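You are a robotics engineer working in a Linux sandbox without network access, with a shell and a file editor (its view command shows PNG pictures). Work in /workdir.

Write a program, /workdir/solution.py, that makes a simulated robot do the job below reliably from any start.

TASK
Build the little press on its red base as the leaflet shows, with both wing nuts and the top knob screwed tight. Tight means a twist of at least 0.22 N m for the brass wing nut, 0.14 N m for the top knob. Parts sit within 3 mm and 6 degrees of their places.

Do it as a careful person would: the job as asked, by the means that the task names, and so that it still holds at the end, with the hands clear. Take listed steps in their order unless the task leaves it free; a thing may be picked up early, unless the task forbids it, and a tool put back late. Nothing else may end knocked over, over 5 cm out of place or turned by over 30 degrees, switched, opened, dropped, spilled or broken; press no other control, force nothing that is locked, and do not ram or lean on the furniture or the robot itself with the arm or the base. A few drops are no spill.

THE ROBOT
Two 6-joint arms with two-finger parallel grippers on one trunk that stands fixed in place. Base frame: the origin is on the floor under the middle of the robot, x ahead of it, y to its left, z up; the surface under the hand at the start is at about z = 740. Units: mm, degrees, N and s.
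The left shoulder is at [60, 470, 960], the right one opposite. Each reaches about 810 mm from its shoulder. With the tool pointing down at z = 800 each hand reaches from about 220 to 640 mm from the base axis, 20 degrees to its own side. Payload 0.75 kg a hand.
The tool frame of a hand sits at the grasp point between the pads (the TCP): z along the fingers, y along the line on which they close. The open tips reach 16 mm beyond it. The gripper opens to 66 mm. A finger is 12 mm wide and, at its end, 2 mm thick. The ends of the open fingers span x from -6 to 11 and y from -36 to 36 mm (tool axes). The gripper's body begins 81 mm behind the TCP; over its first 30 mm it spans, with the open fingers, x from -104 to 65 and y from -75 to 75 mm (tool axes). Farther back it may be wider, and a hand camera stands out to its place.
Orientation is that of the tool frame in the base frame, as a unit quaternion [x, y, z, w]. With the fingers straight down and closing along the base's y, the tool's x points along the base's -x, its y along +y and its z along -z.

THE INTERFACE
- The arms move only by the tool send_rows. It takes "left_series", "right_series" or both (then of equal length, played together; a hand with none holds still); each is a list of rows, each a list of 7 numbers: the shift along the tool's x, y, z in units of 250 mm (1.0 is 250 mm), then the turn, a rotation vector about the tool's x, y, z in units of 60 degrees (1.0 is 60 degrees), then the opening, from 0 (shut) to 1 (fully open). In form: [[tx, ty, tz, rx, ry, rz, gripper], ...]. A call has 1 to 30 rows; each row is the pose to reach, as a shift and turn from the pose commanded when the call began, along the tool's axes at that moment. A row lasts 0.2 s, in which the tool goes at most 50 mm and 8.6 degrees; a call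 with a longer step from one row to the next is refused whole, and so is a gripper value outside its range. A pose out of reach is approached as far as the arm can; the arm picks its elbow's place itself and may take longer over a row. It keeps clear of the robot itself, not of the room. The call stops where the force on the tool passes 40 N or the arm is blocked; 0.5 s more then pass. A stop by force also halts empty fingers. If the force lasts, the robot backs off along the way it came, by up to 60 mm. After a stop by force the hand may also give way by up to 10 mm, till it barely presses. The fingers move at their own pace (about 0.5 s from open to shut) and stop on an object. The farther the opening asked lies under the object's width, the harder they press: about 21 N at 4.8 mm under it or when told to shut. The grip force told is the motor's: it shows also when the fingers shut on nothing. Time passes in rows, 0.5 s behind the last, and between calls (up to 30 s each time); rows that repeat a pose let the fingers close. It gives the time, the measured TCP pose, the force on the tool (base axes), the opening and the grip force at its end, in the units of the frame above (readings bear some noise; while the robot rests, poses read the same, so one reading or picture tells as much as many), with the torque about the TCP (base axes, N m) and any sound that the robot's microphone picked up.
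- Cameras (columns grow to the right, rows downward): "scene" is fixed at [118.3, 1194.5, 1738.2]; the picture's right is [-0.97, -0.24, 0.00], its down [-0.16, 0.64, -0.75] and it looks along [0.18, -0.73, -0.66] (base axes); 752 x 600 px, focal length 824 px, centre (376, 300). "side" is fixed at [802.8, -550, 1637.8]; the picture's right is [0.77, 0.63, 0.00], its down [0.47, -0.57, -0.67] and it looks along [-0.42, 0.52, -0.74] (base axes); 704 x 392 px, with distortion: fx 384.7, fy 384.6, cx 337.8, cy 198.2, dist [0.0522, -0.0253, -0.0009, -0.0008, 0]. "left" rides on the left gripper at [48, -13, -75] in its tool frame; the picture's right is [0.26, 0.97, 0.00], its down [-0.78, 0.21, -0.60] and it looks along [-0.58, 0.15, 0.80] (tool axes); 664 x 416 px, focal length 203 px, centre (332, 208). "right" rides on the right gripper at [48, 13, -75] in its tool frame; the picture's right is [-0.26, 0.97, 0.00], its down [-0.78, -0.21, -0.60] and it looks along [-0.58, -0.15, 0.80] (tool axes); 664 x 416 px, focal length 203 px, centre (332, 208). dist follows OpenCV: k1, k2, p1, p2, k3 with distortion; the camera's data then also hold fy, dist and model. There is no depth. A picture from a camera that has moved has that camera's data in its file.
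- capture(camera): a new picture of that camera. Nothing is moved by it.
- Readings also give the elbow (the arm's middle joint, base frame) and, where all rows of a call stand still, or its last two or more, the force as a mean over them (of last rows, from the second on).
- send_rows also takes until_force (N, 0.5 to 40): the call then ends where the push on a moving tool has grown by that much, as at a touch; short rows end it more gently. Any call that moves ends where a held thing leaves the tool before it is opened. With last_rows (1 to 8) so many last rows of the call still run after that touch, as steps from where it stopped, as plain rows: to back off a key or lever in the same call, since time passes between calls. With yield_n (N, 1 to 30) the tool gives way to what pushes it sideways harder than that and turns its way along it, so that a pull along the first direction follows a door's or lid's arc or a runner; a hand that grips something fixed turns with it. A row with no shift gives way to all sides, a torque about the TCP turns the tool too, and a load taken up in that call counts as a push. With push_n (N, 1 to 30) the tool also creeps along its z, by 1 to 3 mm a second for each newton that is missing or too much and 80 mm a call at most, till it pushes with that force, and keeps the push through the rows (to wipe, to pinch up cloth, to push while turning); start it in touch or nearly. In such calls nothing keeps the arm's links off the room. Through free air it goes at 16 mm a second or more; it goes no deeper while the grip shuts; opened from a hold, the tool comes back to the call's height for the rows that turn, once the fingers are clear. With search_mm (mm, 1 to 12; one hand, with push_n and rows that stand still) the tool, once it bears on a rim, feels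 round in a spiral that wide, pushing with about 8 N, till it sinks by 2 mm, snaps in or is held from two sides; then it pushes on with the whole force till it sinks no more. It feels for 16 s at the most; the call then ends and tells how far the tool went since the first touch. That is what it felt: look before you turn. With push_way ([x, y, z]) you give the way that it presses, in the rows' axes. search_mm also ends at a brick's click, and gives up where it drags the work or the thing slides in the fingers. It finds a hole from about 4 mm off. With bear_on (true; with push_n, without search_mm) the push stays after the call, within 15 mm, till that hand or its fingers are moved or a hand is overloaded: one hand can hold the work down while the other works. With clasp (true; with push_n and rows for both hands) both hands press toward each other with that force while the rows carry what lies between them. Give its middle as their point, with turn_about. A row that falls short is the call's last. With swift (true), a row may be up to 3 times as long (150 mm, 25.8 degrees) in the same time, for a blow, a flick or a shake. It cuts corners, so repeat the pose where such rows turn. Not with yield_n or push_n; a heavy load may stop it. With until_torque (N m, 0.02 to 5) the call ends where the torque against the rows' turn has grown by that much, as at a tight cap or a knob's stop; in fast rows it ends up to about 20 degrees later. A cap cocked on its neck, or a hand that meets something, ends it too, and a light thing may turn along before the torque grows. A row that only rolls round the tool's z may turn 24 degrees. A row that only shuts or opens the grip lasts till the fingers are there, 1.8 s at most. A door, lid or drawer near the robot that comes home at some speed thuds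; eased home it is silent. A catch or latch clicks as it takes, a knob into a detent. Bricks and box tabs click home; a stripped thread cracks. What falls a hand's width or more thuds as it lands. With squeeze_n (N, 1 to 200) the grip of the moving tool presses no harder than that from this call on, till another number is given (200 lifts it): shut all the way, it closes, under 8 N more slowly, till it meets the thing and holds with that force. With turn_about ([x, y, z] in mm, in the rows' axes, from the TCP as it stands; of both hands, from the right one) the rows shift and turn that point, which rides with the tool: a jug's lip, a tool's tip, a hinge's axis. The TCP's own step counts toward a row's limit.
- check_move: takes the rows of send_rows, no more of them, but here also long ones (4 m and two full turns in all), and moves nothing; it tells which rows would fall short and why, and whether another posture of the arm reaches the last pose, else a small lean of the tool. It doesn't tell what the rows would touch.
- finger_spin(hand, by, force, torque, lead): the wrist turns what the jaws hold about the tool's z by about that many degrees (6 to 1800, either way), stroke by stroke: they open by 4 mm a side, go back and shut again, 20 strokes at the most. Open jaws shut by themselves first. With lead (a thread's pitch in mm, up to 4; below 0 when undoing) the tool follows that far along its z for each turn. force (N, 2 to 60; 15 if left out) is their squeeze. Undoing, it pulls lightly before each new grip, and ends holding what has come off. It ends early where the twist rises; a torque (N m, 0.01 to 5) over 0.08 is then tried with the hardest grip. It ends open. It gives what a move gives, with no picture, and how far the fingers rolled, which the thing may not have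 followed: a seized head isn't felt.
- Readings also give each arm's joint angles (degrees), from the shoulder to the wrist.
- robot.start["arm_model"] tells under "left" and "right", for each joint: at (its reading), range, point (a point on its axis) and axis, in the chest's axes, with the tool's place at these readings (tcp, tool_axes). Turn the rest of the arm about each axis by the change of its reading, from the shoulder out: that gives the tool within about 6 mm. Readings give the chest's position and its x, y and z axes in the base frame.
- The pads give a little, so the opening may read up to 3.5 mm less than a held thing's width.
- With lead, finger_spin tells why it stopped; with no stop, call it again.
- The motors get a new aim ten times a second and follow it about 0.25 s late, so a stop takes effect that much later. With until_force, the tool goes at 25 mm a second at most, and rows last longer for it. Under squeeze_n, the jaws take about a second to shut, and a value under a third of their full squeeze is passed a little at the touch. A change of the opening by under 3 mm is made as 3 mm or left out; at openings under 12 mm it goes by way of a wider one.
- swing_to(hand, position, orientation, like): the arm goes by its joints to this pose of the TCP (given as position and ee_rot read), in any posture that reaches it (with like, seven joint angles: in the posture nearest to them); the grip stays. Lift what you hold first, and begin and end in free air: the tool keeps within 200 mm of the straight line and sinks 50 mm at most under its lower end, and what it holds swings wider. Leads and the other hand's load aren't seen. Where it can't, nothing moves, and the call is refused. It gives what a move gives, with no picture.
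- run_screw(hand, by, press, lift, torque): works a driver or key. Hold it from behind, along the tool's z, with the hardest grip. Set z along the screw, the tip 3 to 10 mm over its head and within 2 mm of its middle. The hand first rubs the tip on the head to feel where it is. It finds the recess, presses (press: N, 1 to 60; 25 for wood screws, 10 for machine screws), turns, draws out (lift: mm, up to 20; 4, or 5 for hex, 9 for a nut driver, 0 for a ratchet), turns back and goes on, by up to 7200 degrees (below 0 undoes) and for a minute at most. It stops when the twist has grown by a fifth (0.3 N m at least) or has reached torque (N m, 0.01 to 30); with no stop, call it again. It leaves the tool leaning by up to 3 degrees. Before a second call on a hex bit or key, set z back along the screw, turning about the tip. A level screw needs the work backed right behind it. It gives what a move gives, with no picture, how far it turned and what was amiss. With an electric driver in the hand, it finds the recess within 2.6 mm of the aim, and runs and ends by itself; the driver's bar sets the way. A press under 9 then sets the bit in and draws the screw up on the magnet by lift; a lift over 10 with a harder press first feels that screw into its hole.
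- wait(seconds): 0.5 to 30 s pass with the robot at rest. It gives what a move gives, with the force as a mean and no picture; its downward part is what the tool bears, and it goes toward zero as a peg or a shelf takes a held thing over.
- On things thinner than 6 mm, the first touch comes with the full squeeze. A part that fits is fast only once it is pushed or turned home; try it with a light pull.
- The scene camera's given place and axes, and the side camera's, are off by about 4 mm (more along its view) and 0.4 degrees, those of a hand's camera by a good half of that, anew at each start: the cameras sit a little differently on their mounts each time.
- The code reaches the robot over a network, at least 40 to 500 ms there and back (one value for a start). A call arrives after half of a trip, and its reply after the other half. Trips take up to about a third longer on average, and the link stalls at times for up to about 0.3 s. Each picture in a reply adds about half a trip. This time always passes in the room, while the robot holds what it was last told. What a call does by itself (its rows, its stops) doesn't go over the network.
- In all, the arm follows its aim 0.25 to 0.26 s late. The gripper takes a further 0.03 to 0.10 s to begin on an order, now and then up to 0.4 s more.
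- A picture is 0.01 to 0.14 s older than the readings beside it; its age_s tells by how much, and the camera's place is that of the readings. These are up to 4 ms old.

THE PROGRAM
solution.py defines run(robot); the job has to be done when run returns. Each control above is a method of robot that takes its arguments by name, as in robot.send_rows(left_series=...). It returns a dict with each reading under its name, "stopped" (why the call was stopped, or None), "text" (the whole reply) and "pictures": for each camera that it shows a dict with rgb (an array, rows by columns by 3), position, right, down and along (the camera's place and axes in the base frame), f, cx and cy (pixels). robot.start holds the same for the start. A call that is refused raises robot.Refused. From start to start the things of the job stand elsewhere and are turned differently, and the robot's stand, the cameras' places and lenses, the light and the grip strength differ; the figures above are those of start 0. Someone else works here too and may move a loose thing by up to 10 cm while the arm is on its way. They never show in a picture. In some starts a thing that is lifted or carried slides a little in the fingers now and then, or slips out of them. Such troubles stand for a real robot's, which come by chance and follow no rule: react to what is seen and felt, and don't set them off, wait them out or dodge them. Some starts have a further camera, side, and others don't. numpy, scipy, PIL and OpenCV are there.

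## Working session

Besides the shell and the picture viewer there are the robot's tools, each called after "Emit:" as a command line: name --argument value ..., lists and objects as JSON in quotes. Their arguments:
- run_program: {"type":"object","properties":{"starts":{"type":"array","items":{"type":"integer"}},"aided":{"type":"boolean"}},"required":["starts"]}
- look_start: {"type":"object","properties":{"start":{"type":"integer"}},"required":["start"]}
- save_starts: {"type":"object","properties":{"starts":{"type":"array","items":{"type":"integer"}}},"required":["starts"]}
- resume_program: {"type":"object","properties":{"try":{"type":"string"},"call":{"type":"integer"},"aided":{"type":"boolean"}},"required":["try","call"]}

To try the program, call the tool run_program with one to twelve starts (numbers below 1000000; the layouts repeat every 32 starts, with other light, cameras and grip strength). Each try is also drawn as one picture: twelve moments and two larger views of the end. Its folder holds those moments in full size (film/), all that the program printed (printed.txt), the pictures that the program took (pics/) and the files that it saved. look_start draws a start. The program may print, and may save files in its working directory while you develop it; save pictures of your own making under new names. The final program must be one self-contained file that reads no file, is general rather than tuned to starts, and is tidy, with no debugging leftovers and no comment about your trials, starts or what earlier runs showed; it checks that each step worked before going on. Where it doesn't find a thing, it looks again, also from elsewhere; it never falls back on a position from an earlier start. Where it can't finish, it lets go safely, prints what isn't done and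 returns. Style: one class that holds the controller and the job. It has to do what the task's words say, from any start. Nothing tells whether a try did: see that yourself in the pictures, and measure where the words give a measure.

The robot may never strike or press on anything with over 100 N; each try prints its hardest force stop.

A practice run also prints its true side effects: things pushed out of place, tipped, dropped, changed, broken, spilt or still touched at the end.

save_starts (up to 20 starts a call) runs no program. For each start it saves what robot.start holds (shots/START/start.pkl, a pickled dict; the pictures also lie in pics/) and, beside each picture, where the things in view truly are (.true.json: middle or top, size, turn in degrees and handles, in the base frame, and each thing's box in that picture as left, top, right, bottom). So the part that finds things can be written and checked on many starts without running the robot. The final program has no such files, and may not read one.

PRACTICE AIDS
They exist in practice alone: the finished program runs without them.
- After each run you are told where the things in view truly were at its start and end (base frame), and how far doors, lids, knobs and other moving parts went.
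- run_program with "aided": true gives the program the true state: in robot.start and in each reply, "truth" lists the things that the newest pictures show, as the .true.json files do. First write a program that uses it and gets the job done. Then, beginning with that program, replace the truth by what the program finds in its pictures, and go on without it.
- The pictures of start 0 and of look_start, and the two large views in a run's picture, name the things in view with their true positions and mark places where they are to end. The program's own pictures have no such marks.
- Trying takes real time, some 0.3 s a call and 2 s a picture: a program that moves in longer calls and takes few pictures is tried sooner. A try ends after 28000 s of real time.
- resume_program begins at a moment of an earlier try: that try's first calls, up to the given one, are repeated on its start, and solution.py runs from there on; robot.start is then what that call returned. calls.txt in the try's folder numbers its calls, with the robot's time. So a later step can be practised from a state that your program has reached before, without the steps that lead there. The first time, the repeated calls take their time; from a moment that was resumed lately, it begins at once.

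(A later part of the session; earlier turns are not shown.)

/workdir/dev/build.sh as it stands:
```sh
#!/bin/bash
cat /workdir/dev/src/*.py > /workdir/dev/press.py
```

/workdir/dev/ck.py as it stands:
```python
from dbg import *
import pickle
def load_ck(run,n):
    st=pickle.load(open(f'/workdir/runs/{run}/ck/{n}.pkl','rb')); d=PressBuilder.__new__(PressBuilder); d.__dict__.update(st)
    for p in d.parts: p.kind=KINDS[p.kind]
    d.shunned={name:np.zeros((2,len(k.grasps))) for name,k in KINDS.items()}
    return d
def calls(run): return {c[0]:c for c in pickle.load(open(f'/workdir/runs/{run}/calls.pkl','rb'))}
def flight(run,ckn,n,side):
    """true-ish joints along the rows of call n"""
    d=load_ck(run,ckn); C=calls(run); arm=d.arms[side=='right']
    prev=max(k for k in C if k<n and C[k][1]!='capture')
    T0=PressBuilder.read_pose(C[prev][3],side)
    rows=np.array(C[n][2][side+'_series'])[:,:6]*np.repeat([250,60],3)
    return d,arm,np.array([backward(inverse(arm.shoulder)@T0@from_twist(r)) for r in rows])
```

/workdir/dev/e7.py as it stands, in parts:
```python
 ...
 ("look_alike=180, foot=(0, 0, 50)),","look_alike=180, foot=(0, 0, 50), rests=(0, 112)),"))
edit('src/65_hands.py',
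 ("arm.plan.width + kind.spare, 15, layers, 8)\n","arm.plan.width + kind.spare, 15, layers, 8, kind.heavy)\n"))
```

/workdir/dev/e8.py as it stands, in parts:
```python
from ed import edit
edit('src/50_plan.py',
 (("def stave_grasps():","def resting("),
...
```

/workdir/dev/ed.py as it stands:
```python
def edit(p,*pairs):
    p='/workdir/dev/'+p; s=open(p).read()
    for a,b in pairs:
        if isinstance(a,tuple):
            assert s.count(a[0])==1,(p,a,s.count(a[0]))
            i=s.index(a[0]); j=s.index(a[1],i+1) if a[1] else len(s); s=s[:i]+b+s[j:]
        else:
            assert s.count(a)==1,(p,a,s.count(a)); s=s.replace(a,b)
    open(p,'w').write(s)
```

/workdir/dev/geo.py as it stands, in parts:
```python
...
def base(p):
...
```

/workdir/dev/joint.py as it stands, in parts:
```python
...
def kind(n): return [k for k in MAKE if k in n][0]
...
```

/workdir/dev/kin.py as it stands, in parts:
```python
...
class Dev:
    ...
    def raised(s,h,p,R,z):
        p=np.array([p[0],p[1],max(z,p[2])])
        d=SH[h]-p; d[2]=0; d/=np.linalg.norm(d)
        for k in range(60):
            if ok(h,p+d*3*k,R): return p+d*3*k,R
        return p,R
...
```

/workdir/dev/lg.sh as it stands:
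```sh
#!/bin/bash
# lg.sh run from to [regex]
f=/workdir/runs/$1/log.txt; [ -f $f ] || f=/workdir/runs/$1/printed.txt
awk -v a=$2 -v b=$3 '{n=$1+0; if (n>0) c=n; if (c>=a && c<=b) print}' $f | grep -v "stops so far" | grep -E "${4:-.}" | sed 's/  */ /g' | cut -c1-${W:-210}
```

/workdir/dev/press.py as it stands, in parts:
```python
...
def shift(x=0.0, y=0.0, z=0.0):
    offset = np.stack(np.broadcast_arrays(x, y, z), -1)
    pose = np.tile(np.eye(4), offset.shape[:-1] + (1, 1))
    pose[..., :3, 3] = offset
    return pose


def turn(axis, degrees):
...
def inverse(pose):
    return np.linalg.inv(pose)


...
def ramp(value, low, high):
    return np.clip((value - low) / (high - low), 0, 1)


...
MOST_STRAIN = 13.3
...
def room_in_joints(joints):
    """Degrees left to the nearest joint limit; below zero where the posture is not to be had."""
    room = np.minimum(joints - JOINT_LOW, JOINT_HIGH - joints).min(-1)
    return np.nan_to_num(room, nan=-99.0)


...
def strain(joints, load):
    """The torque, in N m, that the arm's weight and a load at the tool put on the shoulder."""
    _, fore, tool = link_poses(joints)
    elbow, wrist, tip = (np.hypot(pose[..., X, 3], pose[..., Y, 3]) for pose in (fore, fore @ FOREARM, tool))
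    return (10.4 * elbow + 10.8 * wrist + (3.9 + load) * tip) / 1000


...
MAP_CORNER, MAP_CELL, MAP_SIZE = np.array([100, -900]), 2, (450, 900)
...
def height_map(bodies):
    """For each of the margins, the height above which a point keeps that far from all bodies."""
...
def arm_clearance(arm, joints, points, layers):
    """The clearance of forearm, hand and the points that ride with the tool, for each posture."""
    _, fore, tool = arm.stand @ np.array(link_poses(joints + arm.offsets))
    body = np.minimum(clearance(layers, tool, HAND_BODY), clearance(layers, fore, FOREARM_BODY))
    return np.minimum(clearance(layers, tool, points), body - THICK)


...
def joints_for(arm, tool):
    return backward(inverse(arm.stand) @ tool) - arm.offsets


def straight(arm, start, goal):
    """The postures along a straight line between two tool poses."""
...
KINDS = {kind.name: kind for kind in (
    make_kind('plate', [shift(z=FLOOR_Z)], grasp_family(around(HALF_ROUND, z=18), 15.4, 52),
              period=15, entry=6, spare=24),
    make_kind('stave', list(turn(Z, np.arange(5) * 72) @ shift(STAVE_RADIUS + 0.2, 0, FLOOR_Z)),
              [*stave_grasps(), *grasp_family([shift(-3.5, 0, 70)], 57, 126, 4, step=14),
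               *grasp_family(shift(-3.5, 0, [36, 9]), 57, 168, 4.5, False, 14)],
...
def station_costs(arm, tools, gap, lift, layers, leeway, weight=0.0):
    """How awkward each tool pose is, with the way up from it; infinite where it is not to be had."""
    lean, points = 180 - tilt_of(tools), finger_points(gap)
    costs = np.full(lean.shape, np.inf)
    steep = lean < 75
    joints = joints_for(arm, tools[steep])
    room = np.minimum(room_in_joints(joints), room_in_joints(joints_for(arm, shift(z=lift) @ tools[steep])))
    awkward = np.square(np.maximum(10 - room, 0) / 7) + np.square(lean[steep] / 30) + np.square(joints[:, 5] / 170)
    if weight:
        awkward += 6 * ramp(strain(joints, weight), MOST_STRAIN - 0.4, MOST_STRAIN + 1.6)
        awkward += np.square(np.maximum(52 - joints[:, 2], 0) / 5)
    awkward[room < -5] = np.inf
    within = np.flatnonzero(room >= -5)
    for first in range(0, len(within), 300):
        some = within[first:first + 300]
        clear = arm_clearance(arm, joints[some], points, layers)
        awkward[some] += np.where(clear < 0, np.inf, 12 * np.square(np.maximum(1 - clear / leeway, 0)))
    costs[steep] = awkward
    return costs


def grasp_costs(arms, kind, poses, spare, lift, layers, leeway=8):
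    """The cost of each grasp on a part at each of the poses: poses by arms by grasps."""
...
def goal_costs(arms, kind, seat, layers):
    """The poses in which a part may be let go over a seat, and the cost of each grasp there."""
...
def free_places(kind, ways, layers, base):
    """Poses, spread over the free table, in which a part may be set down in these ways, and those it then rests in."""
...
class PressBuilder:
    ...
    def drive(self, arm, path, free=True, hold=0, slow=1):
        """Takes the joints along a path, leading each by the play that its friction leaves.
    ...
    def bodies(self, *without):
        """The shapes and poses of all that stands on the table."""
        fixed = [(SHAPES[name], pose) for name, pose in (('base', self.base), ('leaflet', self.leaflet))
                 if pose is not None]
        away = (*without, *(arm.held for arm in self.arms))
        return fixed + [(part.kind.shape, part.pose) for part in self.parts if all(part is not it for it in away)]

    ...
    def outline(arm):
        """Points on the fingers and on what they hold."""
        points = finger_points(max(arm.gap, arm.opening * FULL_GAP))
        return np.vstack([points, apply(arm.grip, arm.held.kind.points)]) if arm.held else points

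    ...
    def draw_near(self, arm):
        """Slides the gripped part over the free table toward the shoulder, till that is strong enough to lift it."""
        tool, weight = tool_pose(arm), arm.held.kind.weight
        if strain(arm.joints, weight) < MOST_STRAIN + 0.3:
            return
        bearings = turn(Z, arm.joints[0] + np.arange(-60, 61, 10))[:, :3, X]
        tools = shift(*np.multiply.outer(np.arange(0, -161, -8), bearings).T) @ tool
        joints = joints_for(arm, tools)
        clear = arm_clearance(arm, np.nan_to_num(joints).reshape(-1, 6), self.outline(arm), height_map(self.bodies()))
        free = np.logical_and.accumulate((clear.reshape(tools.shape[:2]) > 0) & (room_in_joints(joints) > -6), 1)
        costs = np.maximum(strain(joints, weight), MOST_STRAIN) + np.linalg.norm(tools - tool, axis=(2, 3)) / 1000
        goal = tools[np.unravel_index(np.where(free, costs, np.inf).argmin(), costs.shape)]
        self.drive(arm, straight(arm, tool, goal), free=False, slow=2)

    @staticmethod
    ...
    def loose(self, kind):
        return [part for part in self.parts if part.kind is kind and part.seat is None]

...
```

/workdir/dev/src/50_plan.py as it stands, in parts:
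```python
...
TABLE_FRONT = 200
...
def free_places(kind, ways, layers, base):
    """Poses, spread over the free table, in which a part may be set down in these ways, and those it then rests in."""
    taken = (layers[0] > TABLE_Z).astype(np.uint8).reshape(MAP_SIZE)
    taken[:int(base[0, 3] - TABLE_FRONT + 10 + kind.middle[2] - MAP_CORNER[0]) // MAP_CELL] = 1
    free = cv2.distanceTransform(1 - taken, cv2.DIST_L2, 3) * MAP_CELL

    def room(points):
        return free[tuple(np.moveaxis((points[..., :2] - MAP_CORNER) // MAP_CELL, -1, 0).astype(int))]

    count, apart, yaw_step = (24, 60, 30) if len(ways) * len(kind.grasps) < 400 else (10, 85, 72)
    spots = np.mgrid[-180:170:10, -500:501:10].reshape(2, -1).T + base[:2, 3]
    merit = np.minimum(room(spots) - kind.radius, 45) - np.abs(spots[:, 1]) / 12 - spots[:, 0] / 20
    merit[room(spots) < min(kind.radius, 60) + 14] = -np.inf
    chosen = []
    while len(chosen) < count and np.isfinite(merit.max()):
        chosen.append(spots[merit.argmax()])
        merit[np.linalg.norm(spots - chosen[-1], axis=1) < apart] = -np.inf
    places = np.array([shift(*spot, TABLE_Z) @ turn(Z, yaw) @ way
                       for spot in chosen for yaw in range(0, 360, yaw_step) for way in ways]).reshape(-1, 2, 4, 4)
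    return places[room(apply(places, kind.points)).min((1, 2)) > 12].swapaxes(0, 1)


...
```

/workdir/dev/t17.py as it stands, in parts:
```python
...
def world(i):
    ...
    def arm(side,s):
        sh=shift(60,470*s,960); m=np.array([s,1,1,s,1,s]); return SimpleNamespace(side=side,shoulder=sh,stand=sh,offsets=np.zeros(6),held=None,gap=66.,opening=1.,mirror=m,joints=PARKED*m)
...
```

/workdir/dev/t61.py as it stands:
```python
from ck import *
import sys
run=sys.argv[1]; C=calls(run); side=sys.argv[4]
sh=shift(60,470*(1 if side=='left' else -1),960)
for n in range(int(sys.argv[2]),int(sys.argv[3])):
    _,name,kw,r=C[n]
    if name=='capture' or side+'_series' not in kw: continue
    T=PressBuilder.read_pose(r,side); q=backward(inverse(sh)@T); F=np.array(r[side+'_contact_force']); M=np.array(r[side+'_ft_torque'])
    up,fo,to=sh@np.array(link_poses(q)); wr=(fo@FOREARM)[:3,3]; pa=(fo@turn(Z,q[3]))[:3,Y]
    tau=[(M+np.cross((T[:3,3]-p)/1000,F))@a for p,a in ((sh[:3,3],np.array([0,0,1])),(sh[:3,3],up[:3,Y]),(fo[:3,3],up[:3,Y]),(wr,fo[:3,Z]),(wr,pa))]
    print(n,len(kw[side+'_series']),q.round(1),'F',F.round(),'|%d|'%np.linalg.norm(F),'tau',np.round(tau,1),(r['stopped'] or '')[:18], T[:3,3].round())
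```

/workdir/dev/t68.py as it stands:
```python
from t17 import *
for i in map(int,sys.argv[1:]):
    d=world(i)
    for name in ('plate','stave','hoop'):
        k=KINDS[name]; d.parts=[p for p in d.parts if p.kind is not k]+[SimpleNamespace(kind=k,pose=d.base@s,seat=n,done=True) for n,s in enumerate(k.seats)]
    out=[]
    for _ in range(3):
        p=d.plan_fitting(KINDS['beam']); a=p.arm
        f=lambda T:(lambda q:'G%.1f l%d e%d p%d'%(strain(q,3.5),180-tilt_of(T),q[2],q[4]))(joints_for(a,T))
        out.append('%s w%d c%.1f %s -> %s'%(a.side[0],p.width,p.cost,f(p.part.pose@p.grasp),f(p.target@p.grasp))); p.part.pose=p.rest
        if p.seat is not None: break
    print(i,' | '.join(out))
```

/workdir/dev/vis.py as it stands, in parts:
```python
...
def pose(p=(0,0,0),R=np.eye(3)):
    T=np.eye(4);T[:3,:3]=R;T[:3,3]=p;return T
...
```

Emit:
run_program --starts '[48,46,16,14]' --aided true

```text
start 48: the program ran to its end; ended at 291 s after 127 calls; force stops 0; side effects: none; picture: runs/029_start48/film.png
truly, at the start (base frame, mm): drain plate middle [629.0, 181.0, 753.0], turned -86.0 degrees; stave panel middle [479.0, 501.0, 780.0], turned -98.0 degrees; stave panel middle [366.0, 400.0, 780.0], turned -34.0 degrees; stave panel middle [346.0, 161.0, 780.0], turned -103.0 degrees; stave panel middle [652.0, 496.0, 780.0], turned 121.0 degrees; stave panel middle [701.0, 322.0, 780.0], turned 29.0 degrees; press hoop middle [436.0, -187.0, 748.0], turned 87.0 degrees; press beam middle [774.0, -270.0, 797.0], turned -7.0 degrees; hand wheel middle [584.0, -208.0, 746.0], turned 63.0 degrees; brass wing nut middle [396.0, -460.0, 749.0], turned 3.0 degrees; brass wing nut middle [620.0, -32.0, 749.0], turned -75.0 degrees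; top knob middle [530.0, -342.0, 751.0], turned 32.0 degrees; scrap tray middle [520.0, 1000.0, 754.0], turned -90.0 degrees
truly, at the end (base frame, mm): drain plate middle [629.0, 181.0, 753.0], turned -86.0 degrees; stave panel middle [479.0, 501.0, 780.0], turned -98.0 degrees; stave panel middle [366.0, 400.0, 780.0], turned -34.0 degrees; stave panel middle [346.0, 161.0, 780.0], turned -103.0 degrees; stave panel middle [652.0, 496.0, 780.0], turned 121.0 degrees; stave panel middle [701.0, 322.0, 780.0], turned 29.0 degrees; press hoop middle [436.0, -187.0, 748.0], turned 87.0 degrees; press beam middle [510.0, 51.0, 871.0], turned -90.0 degrees; hand wheel middle [584.0, -208.0, 746.0], turned 63.0 degrees; brass wing nut middle [396.0, -460.0, 749.0], turned 3.0 degrees; brass wing nut middle [620.0, -32.0, 749.0], turned -75.0 degrees; top knob middle [530.0, -342.0, 751.0], turned 32.0 degrees
The press is built.

start 46: the program ran to its end; ended at 308 s after 123 calls; force stops 2, the hardest at 40 N; side effects: none; picture: runs/029_start46/film.png
truly, at the start (base frame, mm): drain plate middle [688.0, 270.0, 753.0], turned -48.0 degrees; stave panel middle [473.0, 270.0, 780.0], turned -78.0 degrees; stave panel middle [370.0, 359.0, 780.0], turned -11.0 degrees; stave panel middle [468.0, 203.0, 780.0], turned -75.0 degrees; stave panel middle [425.0, 475.0, 780.0], turned -160.0 degrees; stave panel middle [636.0, 129.0, 780.0], turned -29.0 degrees; press hoop middle [390.0, -281.0, 748.0], turned 163.0 degrees; press beam middle [628.0, -57.0, 797.0], turned -158.0 degrees; hand wheel middle [581.0, -320.0, 746.0], turned 65.0 degrees; brass wing nut middle [443.0, 122.0, 749.0], turned -90.0 degrees; brass wing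 nut middle [380.0, 7.0, 749.0], turned -88.0 degrees; top knob middle [401.0, -79.0, 751.0], turned 55.0 degrees
truly, at the end (base frame, mm): drain plate middle [688.0, 270.0, 753.0], turned -48.0 degrees; stave panel middle [473.0, 270.0, 780.0], turned -78.0 degrees; stave panel middle [370.0, 359.0, 780.0], turned -11.0 degrees; stave panel middle [468.0, 203.0, 780.0], turned -75.0 degrees; stave panel middle [425.0, 475.0, 780.0], turned -160.0 degrees; stave panel middle [636.0, 129.0, 780.0], turned -29.0 degrees; press hoop middle [390.0, -281.0, 748.0], turned 163.0 degrees; press beam middle [510.0, -1.0, 871.0], turned -90.0 degrees; hand wheel middle [581.0, -320.0, 746.0], turned 65.0 degrees; brass wing nut middle [443.0, 122.0, 749.0], turned -90.0 degrees; brass wing nut middle [380.0, 7.0, 749.0], turned -88.0 degrees; top knob middle [401.0, -79.0, 751.0], turned 55.0 degrees
The press is built.

start 16: the program ran to its end; ended at 279 s after 120 calls; force stops 0; side effects: none; picture: runs/029_start16/film.png
truly, at the start (base frame, mm): drain plate middle [629.0, 181.0, 753.0], turned -86.0 degrees; stave panel middle [479.0, 501.0, 780.0], turned -98.0 degrees; stave panel middle [366.0, 400.0, 780.0], turned -34.0 degrees; stave panel middle [346.0, 161.0, 780.0], turned -103.0 degrees; stave panel middle [652.0, 496.0, 780.0], turned 121.0 degrees; stave panel middle [701.0, 322.0, 780.0], turned 29.0 degrees; press hoop middle [436.0, -187.0, 748.0], turned 87.0 degrees; press beam middle [774.0, -270.0, 797.0], turned -7.0 degrees; hand wheel middle [584.0, -208.0, 746.0], turned 63.0 degrees; brass wing nut middle [396.0, -460.0, 749.0], turned 3.0 degrees; brass wing nut middle [620.0, -32.0, 749.0], turned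 -75.0 degrees; top knob middle [530.0, -342.0, 751.0], turned 32.0 degrees
truly, at the end (base frame, mm): drain plate middle [629.0, 181.0, 753.0], turned -86.0 degrees; stave panel middle [479.0, 501.0, 780.0], turned -98.0 degrees; stave panel middle [366.0, 400.0, 780.0], turned -34.0 degrees; stave panel middle [346.0, 161.0, 780.0], turned -103.0 degrees; stave panel middle [652.0, 496.0, 780.0], turned 121.0 degrees; stave panel middle [701.0, 322.0, 780.0], turned 29.0 degrees; press hoop middle [436.0, -187.0, 748.0], turned 87.0 degrees; press beam middle [511.0, 49.0, 871.0], turned -90.0 degrees; hand wheel middle [584.0, -208.0, 746.0], turned 63.0 degrees; brass wing nut middle [396.0, -460.0, 749.0], turned 3.0 degrees; brass wing nut middle [620.0, -32.0, 749.0], turned -75.0 degrees; top knob middle [530.0, -342.0, 751.0], turned 32.0 degrees
The press is built.

start 14: the program ran to its end; ended at 344 s after 150 calls; force stops 4, the hardest at 40 N; side effects: none; picture: runs/029_start14/film.png
truly, at the start (base frame, mm): drain plate middle [688.0, 270.0, 753.0], turned -48.0 degrees; stave panel middle [473.0, 270.0, 780.0], turned -78.0 degrees; stave panel middle [370.0, 359.0, 780.0], turned -11.0 degrees; stave panel middle [468.0, 203.0, 780.0], turned -75.0 degrees; stave panel middle [425.0, 475.0, 780.0], turned -160.0 degrees; stave panel middle [636.0, 129.0, 780.0], turned -29.0 degrees; press hoop middle [390.0, -281.0, 748.0], turned 163.0 degrees; press beam middle [628.0, -57.0, 797.0], turned -158.0 degrees; hand wheel middle [581.0, -320.0, 746.0], turned 65.0 degrees; brass wing nut middle [443.0, 122.0, 749.0], turned -90.0 degrees; brass wing nut middle [380.0, 7.0, 749.0], turned -88.0 degrees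; top knob middle [401.0, -79.0, 751.0], turned 55.0 degrees
truly, at the end (base frame, mm): drain plate middle [688.0, 270.0, 753.0], turned -48.0 degrees; stave panel middle [473.0, 270.0, 780.0], turned -78.0 degrees; stave panel middle [370.0, 359.0, 780.0], turned -11.0 degrees; stave panel middle [468.0, 203.0, 780.0], turned -75.0 degrees; stave panel middle [425.0, 475.0, 780.0], turned -160.0 degrees; stave panel middle [636.0, 129.0, 780.0], turned -29.0 degrees; press hoop middle [390.0, -281.0, 748.0], turned 163.0 degrees; press beam middle [511.0, 0.0, 871.0], turned -90.0 degrees; hand wheel middle [581.0, -320.0, 746.0], turned 65.0 degrees; brass wing nut middle [443.0, 122.0, 749.0], turned -90.0 degrees; brass wing nut middle [380.0, 7.0, 749.0], turned -88.0 degrees; top knob middle [401.0, -79.0, 751.0], turned 55.0 degrees
beam: the arm was stopped on its way
The press is built.
```

```bash
cd /workdir/dev; for s in 48 16 46 14; do W=150 ./lg.sh 029_start$s 45 150 'pick_up beam|drawn|gap 0|!!|in hand|STOP' | cut -c1-130| head -14; echo; done; python t61.py 029_start14 55 72 right | cut -c1-150
```

```text
49 134s > pick_up beam right cost 37.4 seat None lean 52 52 w18 [775.1 -269.0 739.8 y-7 t0] -> [511.5 -449.9 740.0 y-60 t0] cpu 0
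57 173s gap 0 -> 17.2 force 26.9
58 177s drawn [-52. -21. 0.] G 14.6 -> 13.3 [ 14. 1. -11.] true [ 721 -291 797] y-8 t0 z[740 855]
60 178s in hand [ 0.3 -0.1 0.5 -0.5 0.5 0.6]
63 192s in hand [ 0.3 -0.1 0.5 -0.5 0.5 0.6]
73 203s > pick_up beam right cost 17.6 seat 0 lean 41 41 w32 [530.0 -465.5 739.2 y-64 t1] -> [511.5 50.1 814.0 y-90 t0] cpu 0
87 229s gap 0 -> 31.6 force 26.9
89 230s in hand [0.1 0.1 2. 0. 1.6 0.2]
92 243s in hand [-0. -0. 2.2 0.2 1.4 0.2]
94 246s in hand [-0.1 -0. 2.3 0.3 1.2 0.3]

49 134s > pick_up beam right cost 36.8 seat None lean 52 52 w18 [768.7 -273.7 739.8 y-7 t0] -> [485.3 -433.7 740.0 y-60 t0] cpu 0
57 178s gap 0 -> 17.4 force 22.1
58 183s drawn [-54. -14. 0.] G 14.6 -> 13.3 [ 15. 0. -10.] true [ 719 -285 798] y-9 t0 z[740 855]
60 184s in hand [-0.6 -0. -0. -0.5 0.6 0.5]
63 198s in hand [ 0.2 -0.1 3. -1.4 17.3 -0.2]
73 208s > pick_up beam right cost 16.9 seat 0 lean 42 41 w32 [488.6 -437.6 740.8 y-61 t0] -> [505.3 46.3 814.0 y-90 t0] cpu 0
85 228s gap 0 -> 31.7 force 22.4
87 229s in hand [-0.6 0. 1.4 -0.2 0.6 -0.3]
90 241s in hand [-0.7 -0.1 1.6 0.1 0.6 -0.1]
92 246s in hand [-0.5 -0. 1.6 0. 0.8 -0.1]

48 146s > pick_up beam right cost 28.4 seat None lean 41 42 w18 [628.3 -58.9 739.5 y22 t0] -> [651.8 -501.1 740.0 y-60 t0] cpu 0
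56 192s gap 0 -> 17.3 force 27.3
57 193s drawn [-4. -2. 0.] G 14.3 -> 14.2 [26. 14. -5.] true [623 -59 798] y-158 t0 z[740 855]
59 194s in hand [-0.5 -0.1 -0.3 0.5 0. -0.2]
60 197s STOPPED stopped in row 7 (right hand): the force on the tool passed its limit at 40 N (the readings are from after the
61 200s STOPPED stopped in row 9 (right hand): the force on the tool passed its limit at 40 N (the readings are from after the
67 229s in hand [-1.1 -0.3 0.4 1.2 -6.8 -0.4]
81 243s > pick_up beam right cost 6.4 seat 0 lean 42 41 w32 [652.7 -503.8 739.1 y-60 t1] -> [511.8 -1.1 814.0 y90 t0] cpu 0
89 258s gap 0 -> 31.7 force 27.4
91 259s in hand [-0.6 0.1 1. -0.4 1. 0. ]
94 274s in hand [-2.5 0. 3.1 -0.1 0.8 -0. ]
96 277s in hand [-2.5 -0. 3.2 -0.1 0.8 0. ]

48 138s > pick_up beam right cost 28.6 seat None lean 42 42 w18 [630.0 -54.4 739.4 y23 t1] -> [656.0 -500.0 740.0 y-60 t0] cpu 0
57 183s gap 0 -> 17.2 force 33.3
58 184s drawn [ 0. -0. -0.] G 14.3 -> 14.3 [-13. -8. 3.] true [627 -57 797] y-158 t0 z[740 855]
60 186s in hand [ 0.8 -0.1 1. 0.9 -0.8 -0.6]
61 189s STOPPED stopped in row 6 (right hand): the force on the tool passed its limit at 40 N (the readings are from after the
62 191s STOPPED stopped in row 9 (right hand): the force on the tool passed its limit at 40 N (the readings are from after the
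63 193s STOPPED stopped in row 9 (right hand): the force on the tool passed its limit at 40 N (the readings are from after the
63 193s !! relay the arm was stopped on its way
64 196s STOPPED stopped in row 6 (right hand): the force on the tool passed its limit at 40 N (the readings are from after the
69 213s in hand [ 0.1 -0.1 1.9 1.1 -6.2 -0.7]
106 274s > pick_up beam right cost 13.3 seat 0 lean 31 31 w32 [678.4 -439.9 736.3 y-0 t0] -> [516.0 0.0 814.0 y90 t0] cpu 0
114 291s gap 0 -> 31.6 force 33.5
116 292s in hand [ 0.5 0.2 1.2 -0.4 0.1 0.2]
119 304s in hand [ 0.6 0.1 1.4 -0.1 0.1 -0.1]

55 1 [ 32.2  56.5  49.8  24.2  35.8 -36.3] F [1. 0. 5.] |4| tau [-0.1 -2.9 -1.7  0.1 -0.2]  [624. -58. 843.]
56 1 [ 32.2  56.6  50.   24.   35.8 -36.1] F [-1. -0.  3.] |3| tau [ 0.4 -2.  -0.9  0.2  0.1]  [624. -59. 841.]
57 3 [ 32.1  56.6  50.   24.   35.9 -35.8] F [-14.  -8.   2.] |16| tau [ 0.9 -0.1  2.4  0.1  1.9]  [624. -60. 841.]
58 1 [ 32.1  56.6  49.9  23.9  35.9 -35.8] F [-13.  -8.   3.] |15| tau [ 0.5 -0.9  1.8  0.1  1.6]  [624. -60. 841.]
59 5 [ 32.2  56.1  49.5  22.5  37.7 -34.1] F [ 8.  4. -2.] |9| tau [-0.9  0.7 -1.1 -0.  -1.1]  [622. -61. 845.]
61 30 [ 29.7  55.4  49.4  16.7  42.  -25.3] F [9. 5. 0.] |10| tau [-0.5 -1.2 -2.3 -0.1 -1.4] stopped in row 6 ( [633. -98. 842.]
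62 30 [ 27.8  55.1  48.5  12.5  45.3 -18.3] F [7. 3. 0.] |7| tau [-0.7 -0.5 -1.4 -0.2 -0.9] stopped in row 9 ( [ 644. -127.  844.]
63 30 [ 26.6  55.1  46.9  10.3  47.7 -14.7] F [ 8.  3. -0.] |8| tau [-0.5 -0.4 -1.4 -0.2 -1. ] stopped in row 9 ( [ 652. -144.  849.]
64 6 [ 26.6  55.   43.8  10.1  52.6 -13.9] F [8. 4. 2.] |9| tau [-0.4 -1.6 -2.3  0.2 -1.4] stopped in row 6 ( [ 649. -143.  864.]
65 7 [ 26.6  52.4  42.5   9.4  54.4 -13.4] F [  3.   1. -11.] |11| tau [-0.4  7.   3.5 -0.2  0.2]  [ 652. -143.  900.]
66 30 [ 14.2  44.1  49.1  17.6  56.3 -26.7] F [11.  3. -8.] |14| tau [-0.5  4.6  0.6 -0.5 -1.6]  [ 681. -261.  952.]
67 30 [ -5.   30.8  72.9  34.8  45.5 -54.2] F [10. -3.  0.] |10| tau [-1.6  0.1 -2.  -0.1 -1.5]  [ 670. -442.  969.]
68 6 [ -4.8  38.1  79.4  44.6  34.9 -66.9] F [ 3. -1.  2.] |3| tau [-0.2 -1.4 -1.5  0.1 -0.3]  [ 671. -440.  873.]
70 1 [ -3.4  41.   75.5  34.5  37.8 -57.2] F [-18.   1.  -1.] |18| tau [ 1.3  2.5  5.6 -0.5  2.8]  [ 670. -437.  852.]
71 1 [ -3.4  41.4  74.9  33.4  38.3 -56.8] F [-18.   1.  -1.] |18| tau [ 1.   2.5  5.6 -0.5  2.8]  [ 670. -438.  850.]
```

```bash
cd /workdir/dev; W=220 ./lg.sh 028_start48 116 127; python t61.py 028_start48 116 127 right | cut -c1-150; for s in 48 16 46 14; do W=250 ./lg.sh 029_start$s 85 150 'settle|lower' | tail -3; done
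```

```text
116 287s fit beam q0.50 w226 [700.3 -279.9 747.7 y3 t1] moved [ 1.8 -0. 0.3 -0.1 -0.6 -0.4] true [ 701 -280 806] y3 t0 z[748 865]
116 287s in hand [ 1.3 -0.1 0.2 -0.3 0.8 0.2]
116 287s < pick_up True
116 287s > fit_in 
120 305s fit beam q0.61 w228 [509.5 48.8 866.7 y90 t0] moved [ 1.4 0.1 0.3 0.2 -0.8 -0. ] true [509 50 926] y90 t0 z[868 984]
120 305s in hand [ 1.9 -0.1 0.4 -0.2 1.6 0.4]
120 305s base error [ 0. -0. 0. 0. 0. 0.]
122 309s fit beam q0.67 w229 [509.3 48.1 834.9 y90 t1] moved [ 0.9 -0.5 -0.1 -0.4 -0.1 0. ] true [509 49 894] y90 t1 z[834 954]
122 309s in hand [ 2.5 -0. 1. -0.5 1.7 0. ]
122 309s base error [-0.6 -0.4 -0.2 0. -0. 0. ]
123 312s STOPPED stopped in row 8 (right hand): the force on the tool passed its limit at 40 N (the readings are from after the
124 314s STOPPED stopped in row 5 (right hand): the force on the tool passed its limit at 40 N (the readings are from after the
125 317s STOPPED stopped in row 13 (right hand): the force on the tool passed its limit at 40 N (the readings are from after th
125 317s settle [ 0.3 -0. -0.3] elbow 28
125 317s !! fit_in the arm was stopped on its way
125 317s > withdraw 
125 317s > put_aside 
126 319s STOPPED stopped in row 7 (right hand): the force on the tool passed its limit at 40 N (the readings are from after the
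127 322s STOPPED stopped in row 12 (right hand): the force on the tool passed its limit at 40 N (the readings are from after th
117 30 [29.8 29.  71.7 12.4 49.9 -2.2] F [18. 11. -4.] |21| tau [-0.2  2.6 -3.3 -0.  -3.5]  [ 557. -147.  967.]
118 30 [ 39.2  45.3  44.4  34.1  65.1 123.6] F [-19. -16.  -7.] |25| tau [ 2.3  3.9  6.2 -0.7  4.8]  [492.  14. 980.]
119 15 [ 40.   57.7  29.3  33.1  67.  126.1] F [-17. -14.  -4.] |22| tau [ 2.3  3.4  4.6 -0.2  4.3]  [510.  38. 935.]
121 10 [ 40.   59.4  31.9  33.4  64.5 124.4] F [ -3.  -1. -10.] |10| tau [ 1.   6.8  4.2 -0.8  1.2]  [511.  38. 902.]
123 12 [ 40.4  59.   26.7  32.3  68.7 128.7] F [-5. -3. -2.] |6| tau [1.4 1.5 1.5 0.1 1.1] stopped in row 8 ( [506.  41. 934.]
124 30 [ 40.2  58.6  30.6  32.5  66.8 128.8] F [2. 2. 0.] |2| tau [-0.2 -0.2 -0.4  0.1 -0.4] stopped in row 5 ( [507.  36. 915.]
125 27 [ 39.8  58.1  28.3  32.9  68.1 126.5] F [ 2.  0. -2.] |2| tau [-0.7  1.4  0.7 -0.2  0.1] stopped in row 13  [510.  36. 935.]
126 30 [ 39.7  57.9  26.5  32.   71.1 128.2] F [12.  9. -1.] |14| tau [-1.7  0.5 -1.3 -0.4 -2.4] stopped in row 7 ( [507.  32. 944.]
97 254s settle S(-1.1 -1.2 -5.0) S(-1.1 -1.6 0.6) (-0.5 0.0 1.8|-1) [ 0.1 -0.3 0.2] elbow 33
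112 268s lower (0.0 0.4 38.7|-1) (0.2 -0.5 32.3|-1) (0.6 -0.3 32.3|-1) (0.2 -0.2 30.9|-0) (0.2 0.2 27.9|0) (0.1 0.1 25.7|0) (0.2 0.2 23.3|-0) (0.4 -0.1 22.0|0) (0.2 0.1 19.7|2) (0.1 0.4 18.5|1) (0.1 0.4 15.4|-3) (-0.0 0.3 15.3|-3) (0.1 0.5 15.4|1) (0
121 280s lower (0.3 0.2 5.6|1) (0.3 0.3 4.0|1) (0.1 0.2 3.3|1) (0.3 0.1 1.8|2) (0.2 -0.2 -0.1|2) (0.3 -0.1 -0.2|3) (0.3 -0.1 -0.8|4) (0.5 0.0 -0.9|6) [-0.9 0.1 0. ]
94 251s settle S(-1.2 -1.1 -1.8) (-0.4 -0.3 1.9|-0) [ 0.1 -0.1 0.1] elbow 33
114 268s lower (-0.2 -0.1 38.3|-1) (0.1 0.7 37.3|0) (0.8 0.4 33.7|-1) (-1.7 0.5 26.1|0) (-1.9 0.5 25.0|-2) (-0.1 0.8 23.5|-1) (-0.3 0.5 22.1|-3) (-0.1 0.5 20.8|1) (-1.5 0.5 14.5|-2) (-1.3 0.5 12.6|-0) (-1.1 0.4 9.2|-1) (-0.8 0.4 9.0|-3) (0.2 0.4 8.6|
88 257s settle S(0.6 -0.5 8.5) (1.3 -1.0 4.7|5) (0.5 -0.4 1.7|4) [-0.1 -0.1 0. ] elbow 70
99 280s settle (-0.6 0.6 -0.4|2) (-0.8 0.3 -1.3|1) (-0.4 -0.7 -2.6|-2) [ 0.8 -0.2 0.4] elbow 51
117 298s lower (0.1 -0.6 34.3|0) (0.4 0.1 31.8|2) (0.7 0.3 30.5|-1) (0.5 0.4 30.2|2) (0.2 0.5 25.7|3) (-0.2 0.3 23.8|2) (-1.1 0.4 20.4|3) (-0.8 0.4 20.3|3) (-0.5 0.3 19.5|4) (-0.3 0.4 14.4|2) (-0.2 0.5 12.9|1) (0.0 0.4 10.7|3) (-0.5 0.4 7.0|2) (-0.2 
113 289s settle S(-0.0 0.7 8.1) (-0.9 -0.3 2.8|3) (-0.2 -0.6 1.0|4) [-0. -0.2 0. ] elbow 76
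125 314s settle (-0.2 0.9 -2.1|2) (-0.5 -0.0 -6.2|1) S(-0.7 -1.3 -4.1) (-0.2 -0.4 -0.6|-4) [ 0.4 -0.4 -0. ] elbow 32
144 333s lower (0.3 -0.2 35.9|-1) (1.0 0.3 35.8|2) (-0.3 -0.4 26.8|-0) (-0.1 -0.3 26.6|-2) (0.4 -0.1 22.7|1) (-0.4 -0.8 16.8|-0) (-0.4 -0.4 15.9|-1) (0.1 0.4 15.4|-1) (-0.1 -0.1 10.7|-0) (0.4 -0.3 9.0|-0) (-0.2 -0.4 4.8|-1) (0.2 -0.1 4.8|-1) (0.1 -0.
```

```bash
cd /workdir/dev; python - <<'E'
from ed import edit
edit('src/50_plan.py',
("""    joints = joints_for(arm, tools[steep])
    room = np.minimum(room_in_joints(joints), room_in_joints(joints_for(arm, shift(z=lift) @ tools[steep])))
""","""    joints, raised = joints_for(arm, tools[steep]), joints_for(arm, shift(z=lift) @ tools[steep])
    room = np.minimum(room_in_joints(joints), room_in_joints(raised))
"""),
("""        awkward += 6 * ramp(strain(joints, weight), MOST_STRAIN - 0.4, MOST_STRAIN + 1.6)
        awkward += np.square(np.maximum(52 - joints[:, 2], 0) / 5)
""","""        awkward += np.square(np.maximum(strain(raised, weight) - MOST_STRAIN + 0.3, 0) / 0.35)
        awkward += np.square(np.maximum(48 - raised[:, 2], 0) / 5)
"""))
edit('src/65_hands.py',
(("        bearings = turn(Z, arm.joints[0]","        self.drive(arm, straight(arm, tool, goal), free=False, slow=2)\n"),
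"""        share, facing = np.linspace(0, 2, 31), arm.stand @ turn(Z, arm.joints[0])
        swings = turn(Z, np.outer(np.arange(-21, 22, 1.5), np.minimum(share, 1)))
        paths = joints_for(arm, facing @ swings @ shift(-120 * np.maximum(share - 1, 0)) @ inverse(facing) @ tool)
        clear = arm_clearance(arm, np.nan_to_num(paths).reshape(-1, 6), self.outline(arm), height_map(self.bodies()))
        clear = np.minimum.accumulate(np.where(room_in_joints(paths) > -6, clear.reshape(-1, len(share)), -2), 1)
        lengths = np.linalg.norm(paths - arm.joints, axis=2)
        costs = np.maximum(strain(paths, weight), MOST_STRAIN) + lengths / 300 - np.minimum(clear, 6) / 20
        way, end = np.unravel_index(np.where(clear > 0, costs, np.inf).argmin(), costs.shape)
        self.drive(arm, paths[way, :end + 1], free=False, slow=2)
"""))
E
./build.sh; grep -n "def draw_near" -A18 press.py; python t68.py $(seq 0 19)
```

```text
1564:    def draw_near(self, arm):
1565-        """Slides the gripped part over the free table toward the shoulder, till that is strong enough to lift it."""
1566-        tool, weight = tool_pose(arm), arm.held.kind.weight
1567-        if strain(arm.joints, weight) < MOST_STRAIN + 0.3:
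1568-            return
1569-        share, facing = np.linspace(0, 2, 31), arm.stand @ turn(Z, arm.joints[0])
1570-        swings = turn(Z, np.outer(np.arange(-21, 22, 1.5), np.minimum(share, 1)))
1571-        paths = joints_for(arm, facing @ swings @ shift(-120 * np.maximum(share - 1, 0)) @ inverse(facing) @ tool)
1572-        clear = arm_clearance(arm, np.nan_to_num(paths).reshape(-1, 6), self.outline(arm), height_map(self.bodies()))
1573-        clear = np.minimum.accumulate(np.where(room_in_joints(paths) > -6, clear.reshape(-1, len(share)), -2), 1)
1574-        lengths = np.linalg.norm(paths - arm.joints, axis=2)
1575-        costs = np.maximum(strain(paths, weight), MOST_STRAIN) + lengths / 300 - np.minimum(clear, 6) / 20
1576-        way, end = np.unravel_index(np.where(clear > 0, costs, np.inf).argmin(), costs.shape)
1577-        self.drive(arm, paths[way, :end + 1], free=False, slow=2)
1578-        self.drive(arm, straight(arm, tool, goal), free=False, slow=2)
1579-
1580-    @staticmethod
1581-    def tool_for(arm, target):
1582-        """The tool pose that puts the held part at target; a round part may stay turned as it is."""
0 r w32 c2.8 G13.2 l31 e57 p69 -> G13.2 l31 e60 p52
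1 r w32 c0.5 G13.0 l0 e54 p73 -> G12.6 l0 e54 p81
2 r w32 c5.7 G13.4 l41 e68 p30 -> G12.5 l41 e74 p46
3 r w32 c2.8 G13.5 l21 e50 p69 -> G12.4 l21 e66 p60
4 r w32 c6.5 G13.4 l41 e60 p56 -> G13.4 l41 e61 p48
5 r w32 c4.7 G13.2 l41 e71 p32 -> G11.8 l41 e83 p46
6 r w32 c4.1 G12.0 l31 e76 p62 -> G13.4 l31 e54 p56
7 r w32 c2.9 G11.2 l31 e95 p18 -> G12.9 l31 e62 p54
8 r w32 c0.1 G12.3 l0 e69 p66 -> G12.6 l0 e55 p80
9 r w32 c0.3 G12.8 l0 e59 p71 -> G12.6 l0 e54 p81
10 r w32 c0.2 G10.3 l0 e95 p53 -> G12.3 l0 e60 p77
11 r w32 c0.2 G10.9 l0 e87 p57 -> G10.7 l0 e83 p68
12 r w32 c24.7 G12.5 l41 e83 p17 -> G14.3 l41 e42 p52
13 r w32 c0.6 G10.2 l10 e98 p43 -> G12.9 l10 e53 p72
14 r w17 c43.1 G14.3 l42 e50 p34 -> G11.9 l42 e87 p28 | r w32 c7.2 G12.9 l41 e68 p55 -> G13.7 l41 e54 p55
15 r w32 c0.9 G13.3 l0 e49 p75 -> G10.8 l0 e81 p68
16 r w17 c59.4 G14.6 l52 e48 p19 -> G11.3 l52 e83 p82 | r w32 c23.7 G12.0 l41 e67 p91 -> G14.2 l41 e42 p57
17 r w32 c2.8 G13.2 l31 e68 p32 -> G13.3 l31 e58 p53
18 r w32 c1.6 G12.5 l21 e56 p91 -> G13.1 l21 e54 p64
19 l w32 c6.5 G13.5 l41 e62 p46 -> G10.9 l41 e94 p40
```

```bash
cd /workdir/dev; python - <<'E'
from ed import edit
edit('src/65_hands.py',("        self.drive(arm, straight(arm, tool, goal), free=False, slow=2)\n",""))
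E
./build.sh; cat > t69.py <<'E'
from t17 import *
for i in map(int,sys.argv[1:]):
    d=world(i)
    for name in ('plate','stave','hoop'):
        k=KINDS[name]; d.parts=[p for p in d.parts if p.kind is not k]+[SimpleNamespace(kind=k,pose=d.base@s,seat=n,done=True) for n,s in enumerate(k.seats)]
    k=KINDS['beam']; part=d.loose(k)[0]
    goals,c=goal_costs(d.arms,k,d.base@k.seats[0],height_map(d.bodies(part)))
    print(i,d.base[:2,3].round(),'goal by arm',c.min((0,2)).round(1))
    L=height_map(d.bodies()); puts,stands=free_places(k,k.stands[:1],L,d.base)
    a=grasp_costs(d.arms,k,puts,k.spare,15,L)
    spots={}
    for p,x in zip(puts,a): spots.setdefault(tuple(p[:2,3].round().astype(int).tolist()),[]).append(x.min(1))
    print({s:np.min(v,0).round().tolist() for s,v in spots.items()})
    print([(p.kind.name,p.pose[:2,3].round().tolist()) for p in d.parts if p.seat is None])
E
python t69.py 12 16
```

```text
12 [448. 104.] goal by arm [ 0.1 21.4]
{(468, -166): [39.0, 0.0], (488, 374): [0.0, inf], (478, 434): [0.0, inf], (518, -126): [36.0, 0.0], (538, 434): [0.0, inf], (478, 494): [0.0, inf], (578, -96): [45.0, 1.0], (538, 494): [0.0, inf], (478, 554): [0.0, inf], (538, 334): [0.0, inf], (538, 554): [0.0, inf], (598, 544): [0.0, inf], (578, 604): [0.0, inf], (418, -206): [55.0, 0.0], (428, 344): [0.0, inf], (568, 264): [0.0, inf], (478, -226): [inf, 0.0], (538, -46): [15.0, 1.0], (528, -186): [inf, 0.0], (438, 604): [0.0, inf], (578, 384): [0.0, inf], (598, 484): [0.0, inf], (418, 404): [0.0, inf]}
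[('nut', [394.0, -303.0]), ('nut', [611.0, 47.0]), ('wheel', [376.0, -415.0]), ('beam', [646.0, -242.0]), ('knob', [364.0, -8.0])]
16 [502.  50.] goal by arm [ 1.3 21.6]
{(542, 320): [0.0, inf], (602, 300): [0.0, inf], (532, 380): [0.0, inf], (592, 360): [0.0, inf], (532, 440): [0.0, inf], (652, 380): [0.0, inf], (592, 420): [0.0, inf], (532, 500): [0.0, inf], (652, 440): [0.0, inf], (592, 480): [0.0, inf], (662, -440): [inf, 0.0], (582, 540): [0.0, inf], (652, 500): [0.0, inf], (622, 240): [0.0, inf], (482, 290): [0.0, inf], (632, 180): [1.0, inf], (662, 320): [1.0, inf], (462, -160): [31.0, 0.0], (552, 260): [0.0, inf], (602, -450): [inf, 0.0], (492, 550): [0.0, inf], (472, 350): [0.0, inf], (652, 120): [7.0, inf], (462, -260): [inf, 0.0]}
[('nut', [395.0, -449.0]), ('nut', [631.0, -29.0]), ('wheel', [584.0, -208.0]), ('beam', [774.0, -270.0]), ('knob', [530.0, -342.0])]
```

```bash
cd /workdir/dev; python - <<'E'
from ed import edit
edit('src/50_plan.py',
("""    taken[:int(base[0, 3] - TABLE_FRONT + 10 + kind.middle[2] - MAP_CORNER[0]) // MAP_CELL] = 1
""","""    edge = base[0, 3] - TABLE_FRONT + 10 + kind.middle[2] * (kind.name != 'beam')
    taken[:int(edge - MAP_CORNER[0]) // MAP_CELL] = 1
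"""),
("""    merit = np.minimum(room(spots) - kind.radius, 45) - np.abs(spots[:, 1]) / 12 - spots[:, 0] / 20
    merit[room(spots) < min(kind.radius, 60) + 14] = -np.inf
""","""    merit = np.minimum(room(spots) - kind.radius, 45) - np.abs(spots[:, 1]) / 12 - spots[:, 0] / 20
    merit[np.hypot(spots[:, 0] - 60, np.abs(spots[:, 1]) + 470) < 640] += 100
    merit[room(spots) < min(kind.radius, 45) + 14] = -np.inf
"""),
('''    """Poses, spread over the free table, in which a part may be set down in these ways, and those it then rests in."""
''','''    """Poses in which a part may be set down in these ways, and those it then rests in.

    They are spread over the free table, beginning where both arms reach.
    """
'''))
E
./build.sh; python t69.py 12 16; python t68.py 12 14 16
```

```text
12 [448. 104.] goal by arm [ 0.1 21.4]
{(338, -96): [1.0, 0.0], (408, -156): [15.0, 0.0], (468, -166): [39.0, 0.0], (418, 384): [0.0, inf], (488, 374): [0.0, inf], (418, 444): [0.0, inf], (478, 434): [0.0, inf], (518, -126): [36.0, 0.0], (418, 504): [0.0, inf], (538, 434): [0.0, inf], (478, 494): [0.0, inf], (578, -96): [45.0, 1.0], (418, 564): [0.0, inf], (538, 494): [0.0, inf], (478, 554): [0.0, inf], (538, 334): [0.0, inf], (538, 554): [0.0, inf], (598, 544): [0.0, inf], (578, 604): [0.0, inf], (378, 324): [0.0, inf], (358, -196): [19.0, 0.0], (468, -226): [inf, 0.0], (568, 264): [0.0, inf], (408, -96): [3.0, 0.0]}
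[('nut', [394.0, -303.0]), ('nut', [611.0, 47.0]), ('wheel', [376.0, -415.0]), ('beam', [646.0, -242.0]), ('knob', [364.0, -8.0])]
16 [502.  50.] goal by arm [ 1.3 21.6]
{(392, -60): [1.0, 0.0], (472, 330): [0.0, inf], (542, 320): [0.0, inf], (602, 300): [0.0, inf], (472, 390): [0.0, inf], (532, 380): [0.0, inf], (592, 360): [0.0, inf], (472, 450): [0.0, inf], (532, 440): [0.0, inf], (652, 380): [0.0, inf], (592, 420): [0.0, inf], (472, 510): [0.0, inf], (532, 500): [0.0, inf], (652, 440): [0.0, inf], (592, 480): [0.0, inf], (662, -440): [inf, 0.0], (432, -170): [26.0, 0.0], (582, 540): [0.0, inf], (652, 500): [0.0, inf], (622, 240): [0.0, inf], (432, -250): [inf, 0.0], (432, 270): [0.0, inf], (632, 180): [1.0, inf], (422, -310): [inf, 0.0]}
[('nut', [395.0, -449.0]), ('nut', [631.0, -29.0]), ('wheel', [584.0, -208.0]), ('beam', [774.0, -270.0]), ('knob', [530.0, -342.0])]
12 r w32 c10.0 G13.0 l31 e70 p33 -> G10.3 l31 e99 p50 | l w32 c2.4 G13.0 l31 e71 p30 -> G11.0 l31 e87 p49
14 r w17 c43.1 G14.3 l42 e50 p34 -> G11.9 l42 e87 p28 | r w32 c7.2 G12.9 l41 e68 p55 -> G13.7 l41 e54 p55
16 r w17 c38.2 G14.6 l52 e48 p19 -> G12.4 l52 e69 p78 | l w32 c2.4 G12.9 l31 e73 p29 -> G13.0 l31 e61 p59
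```

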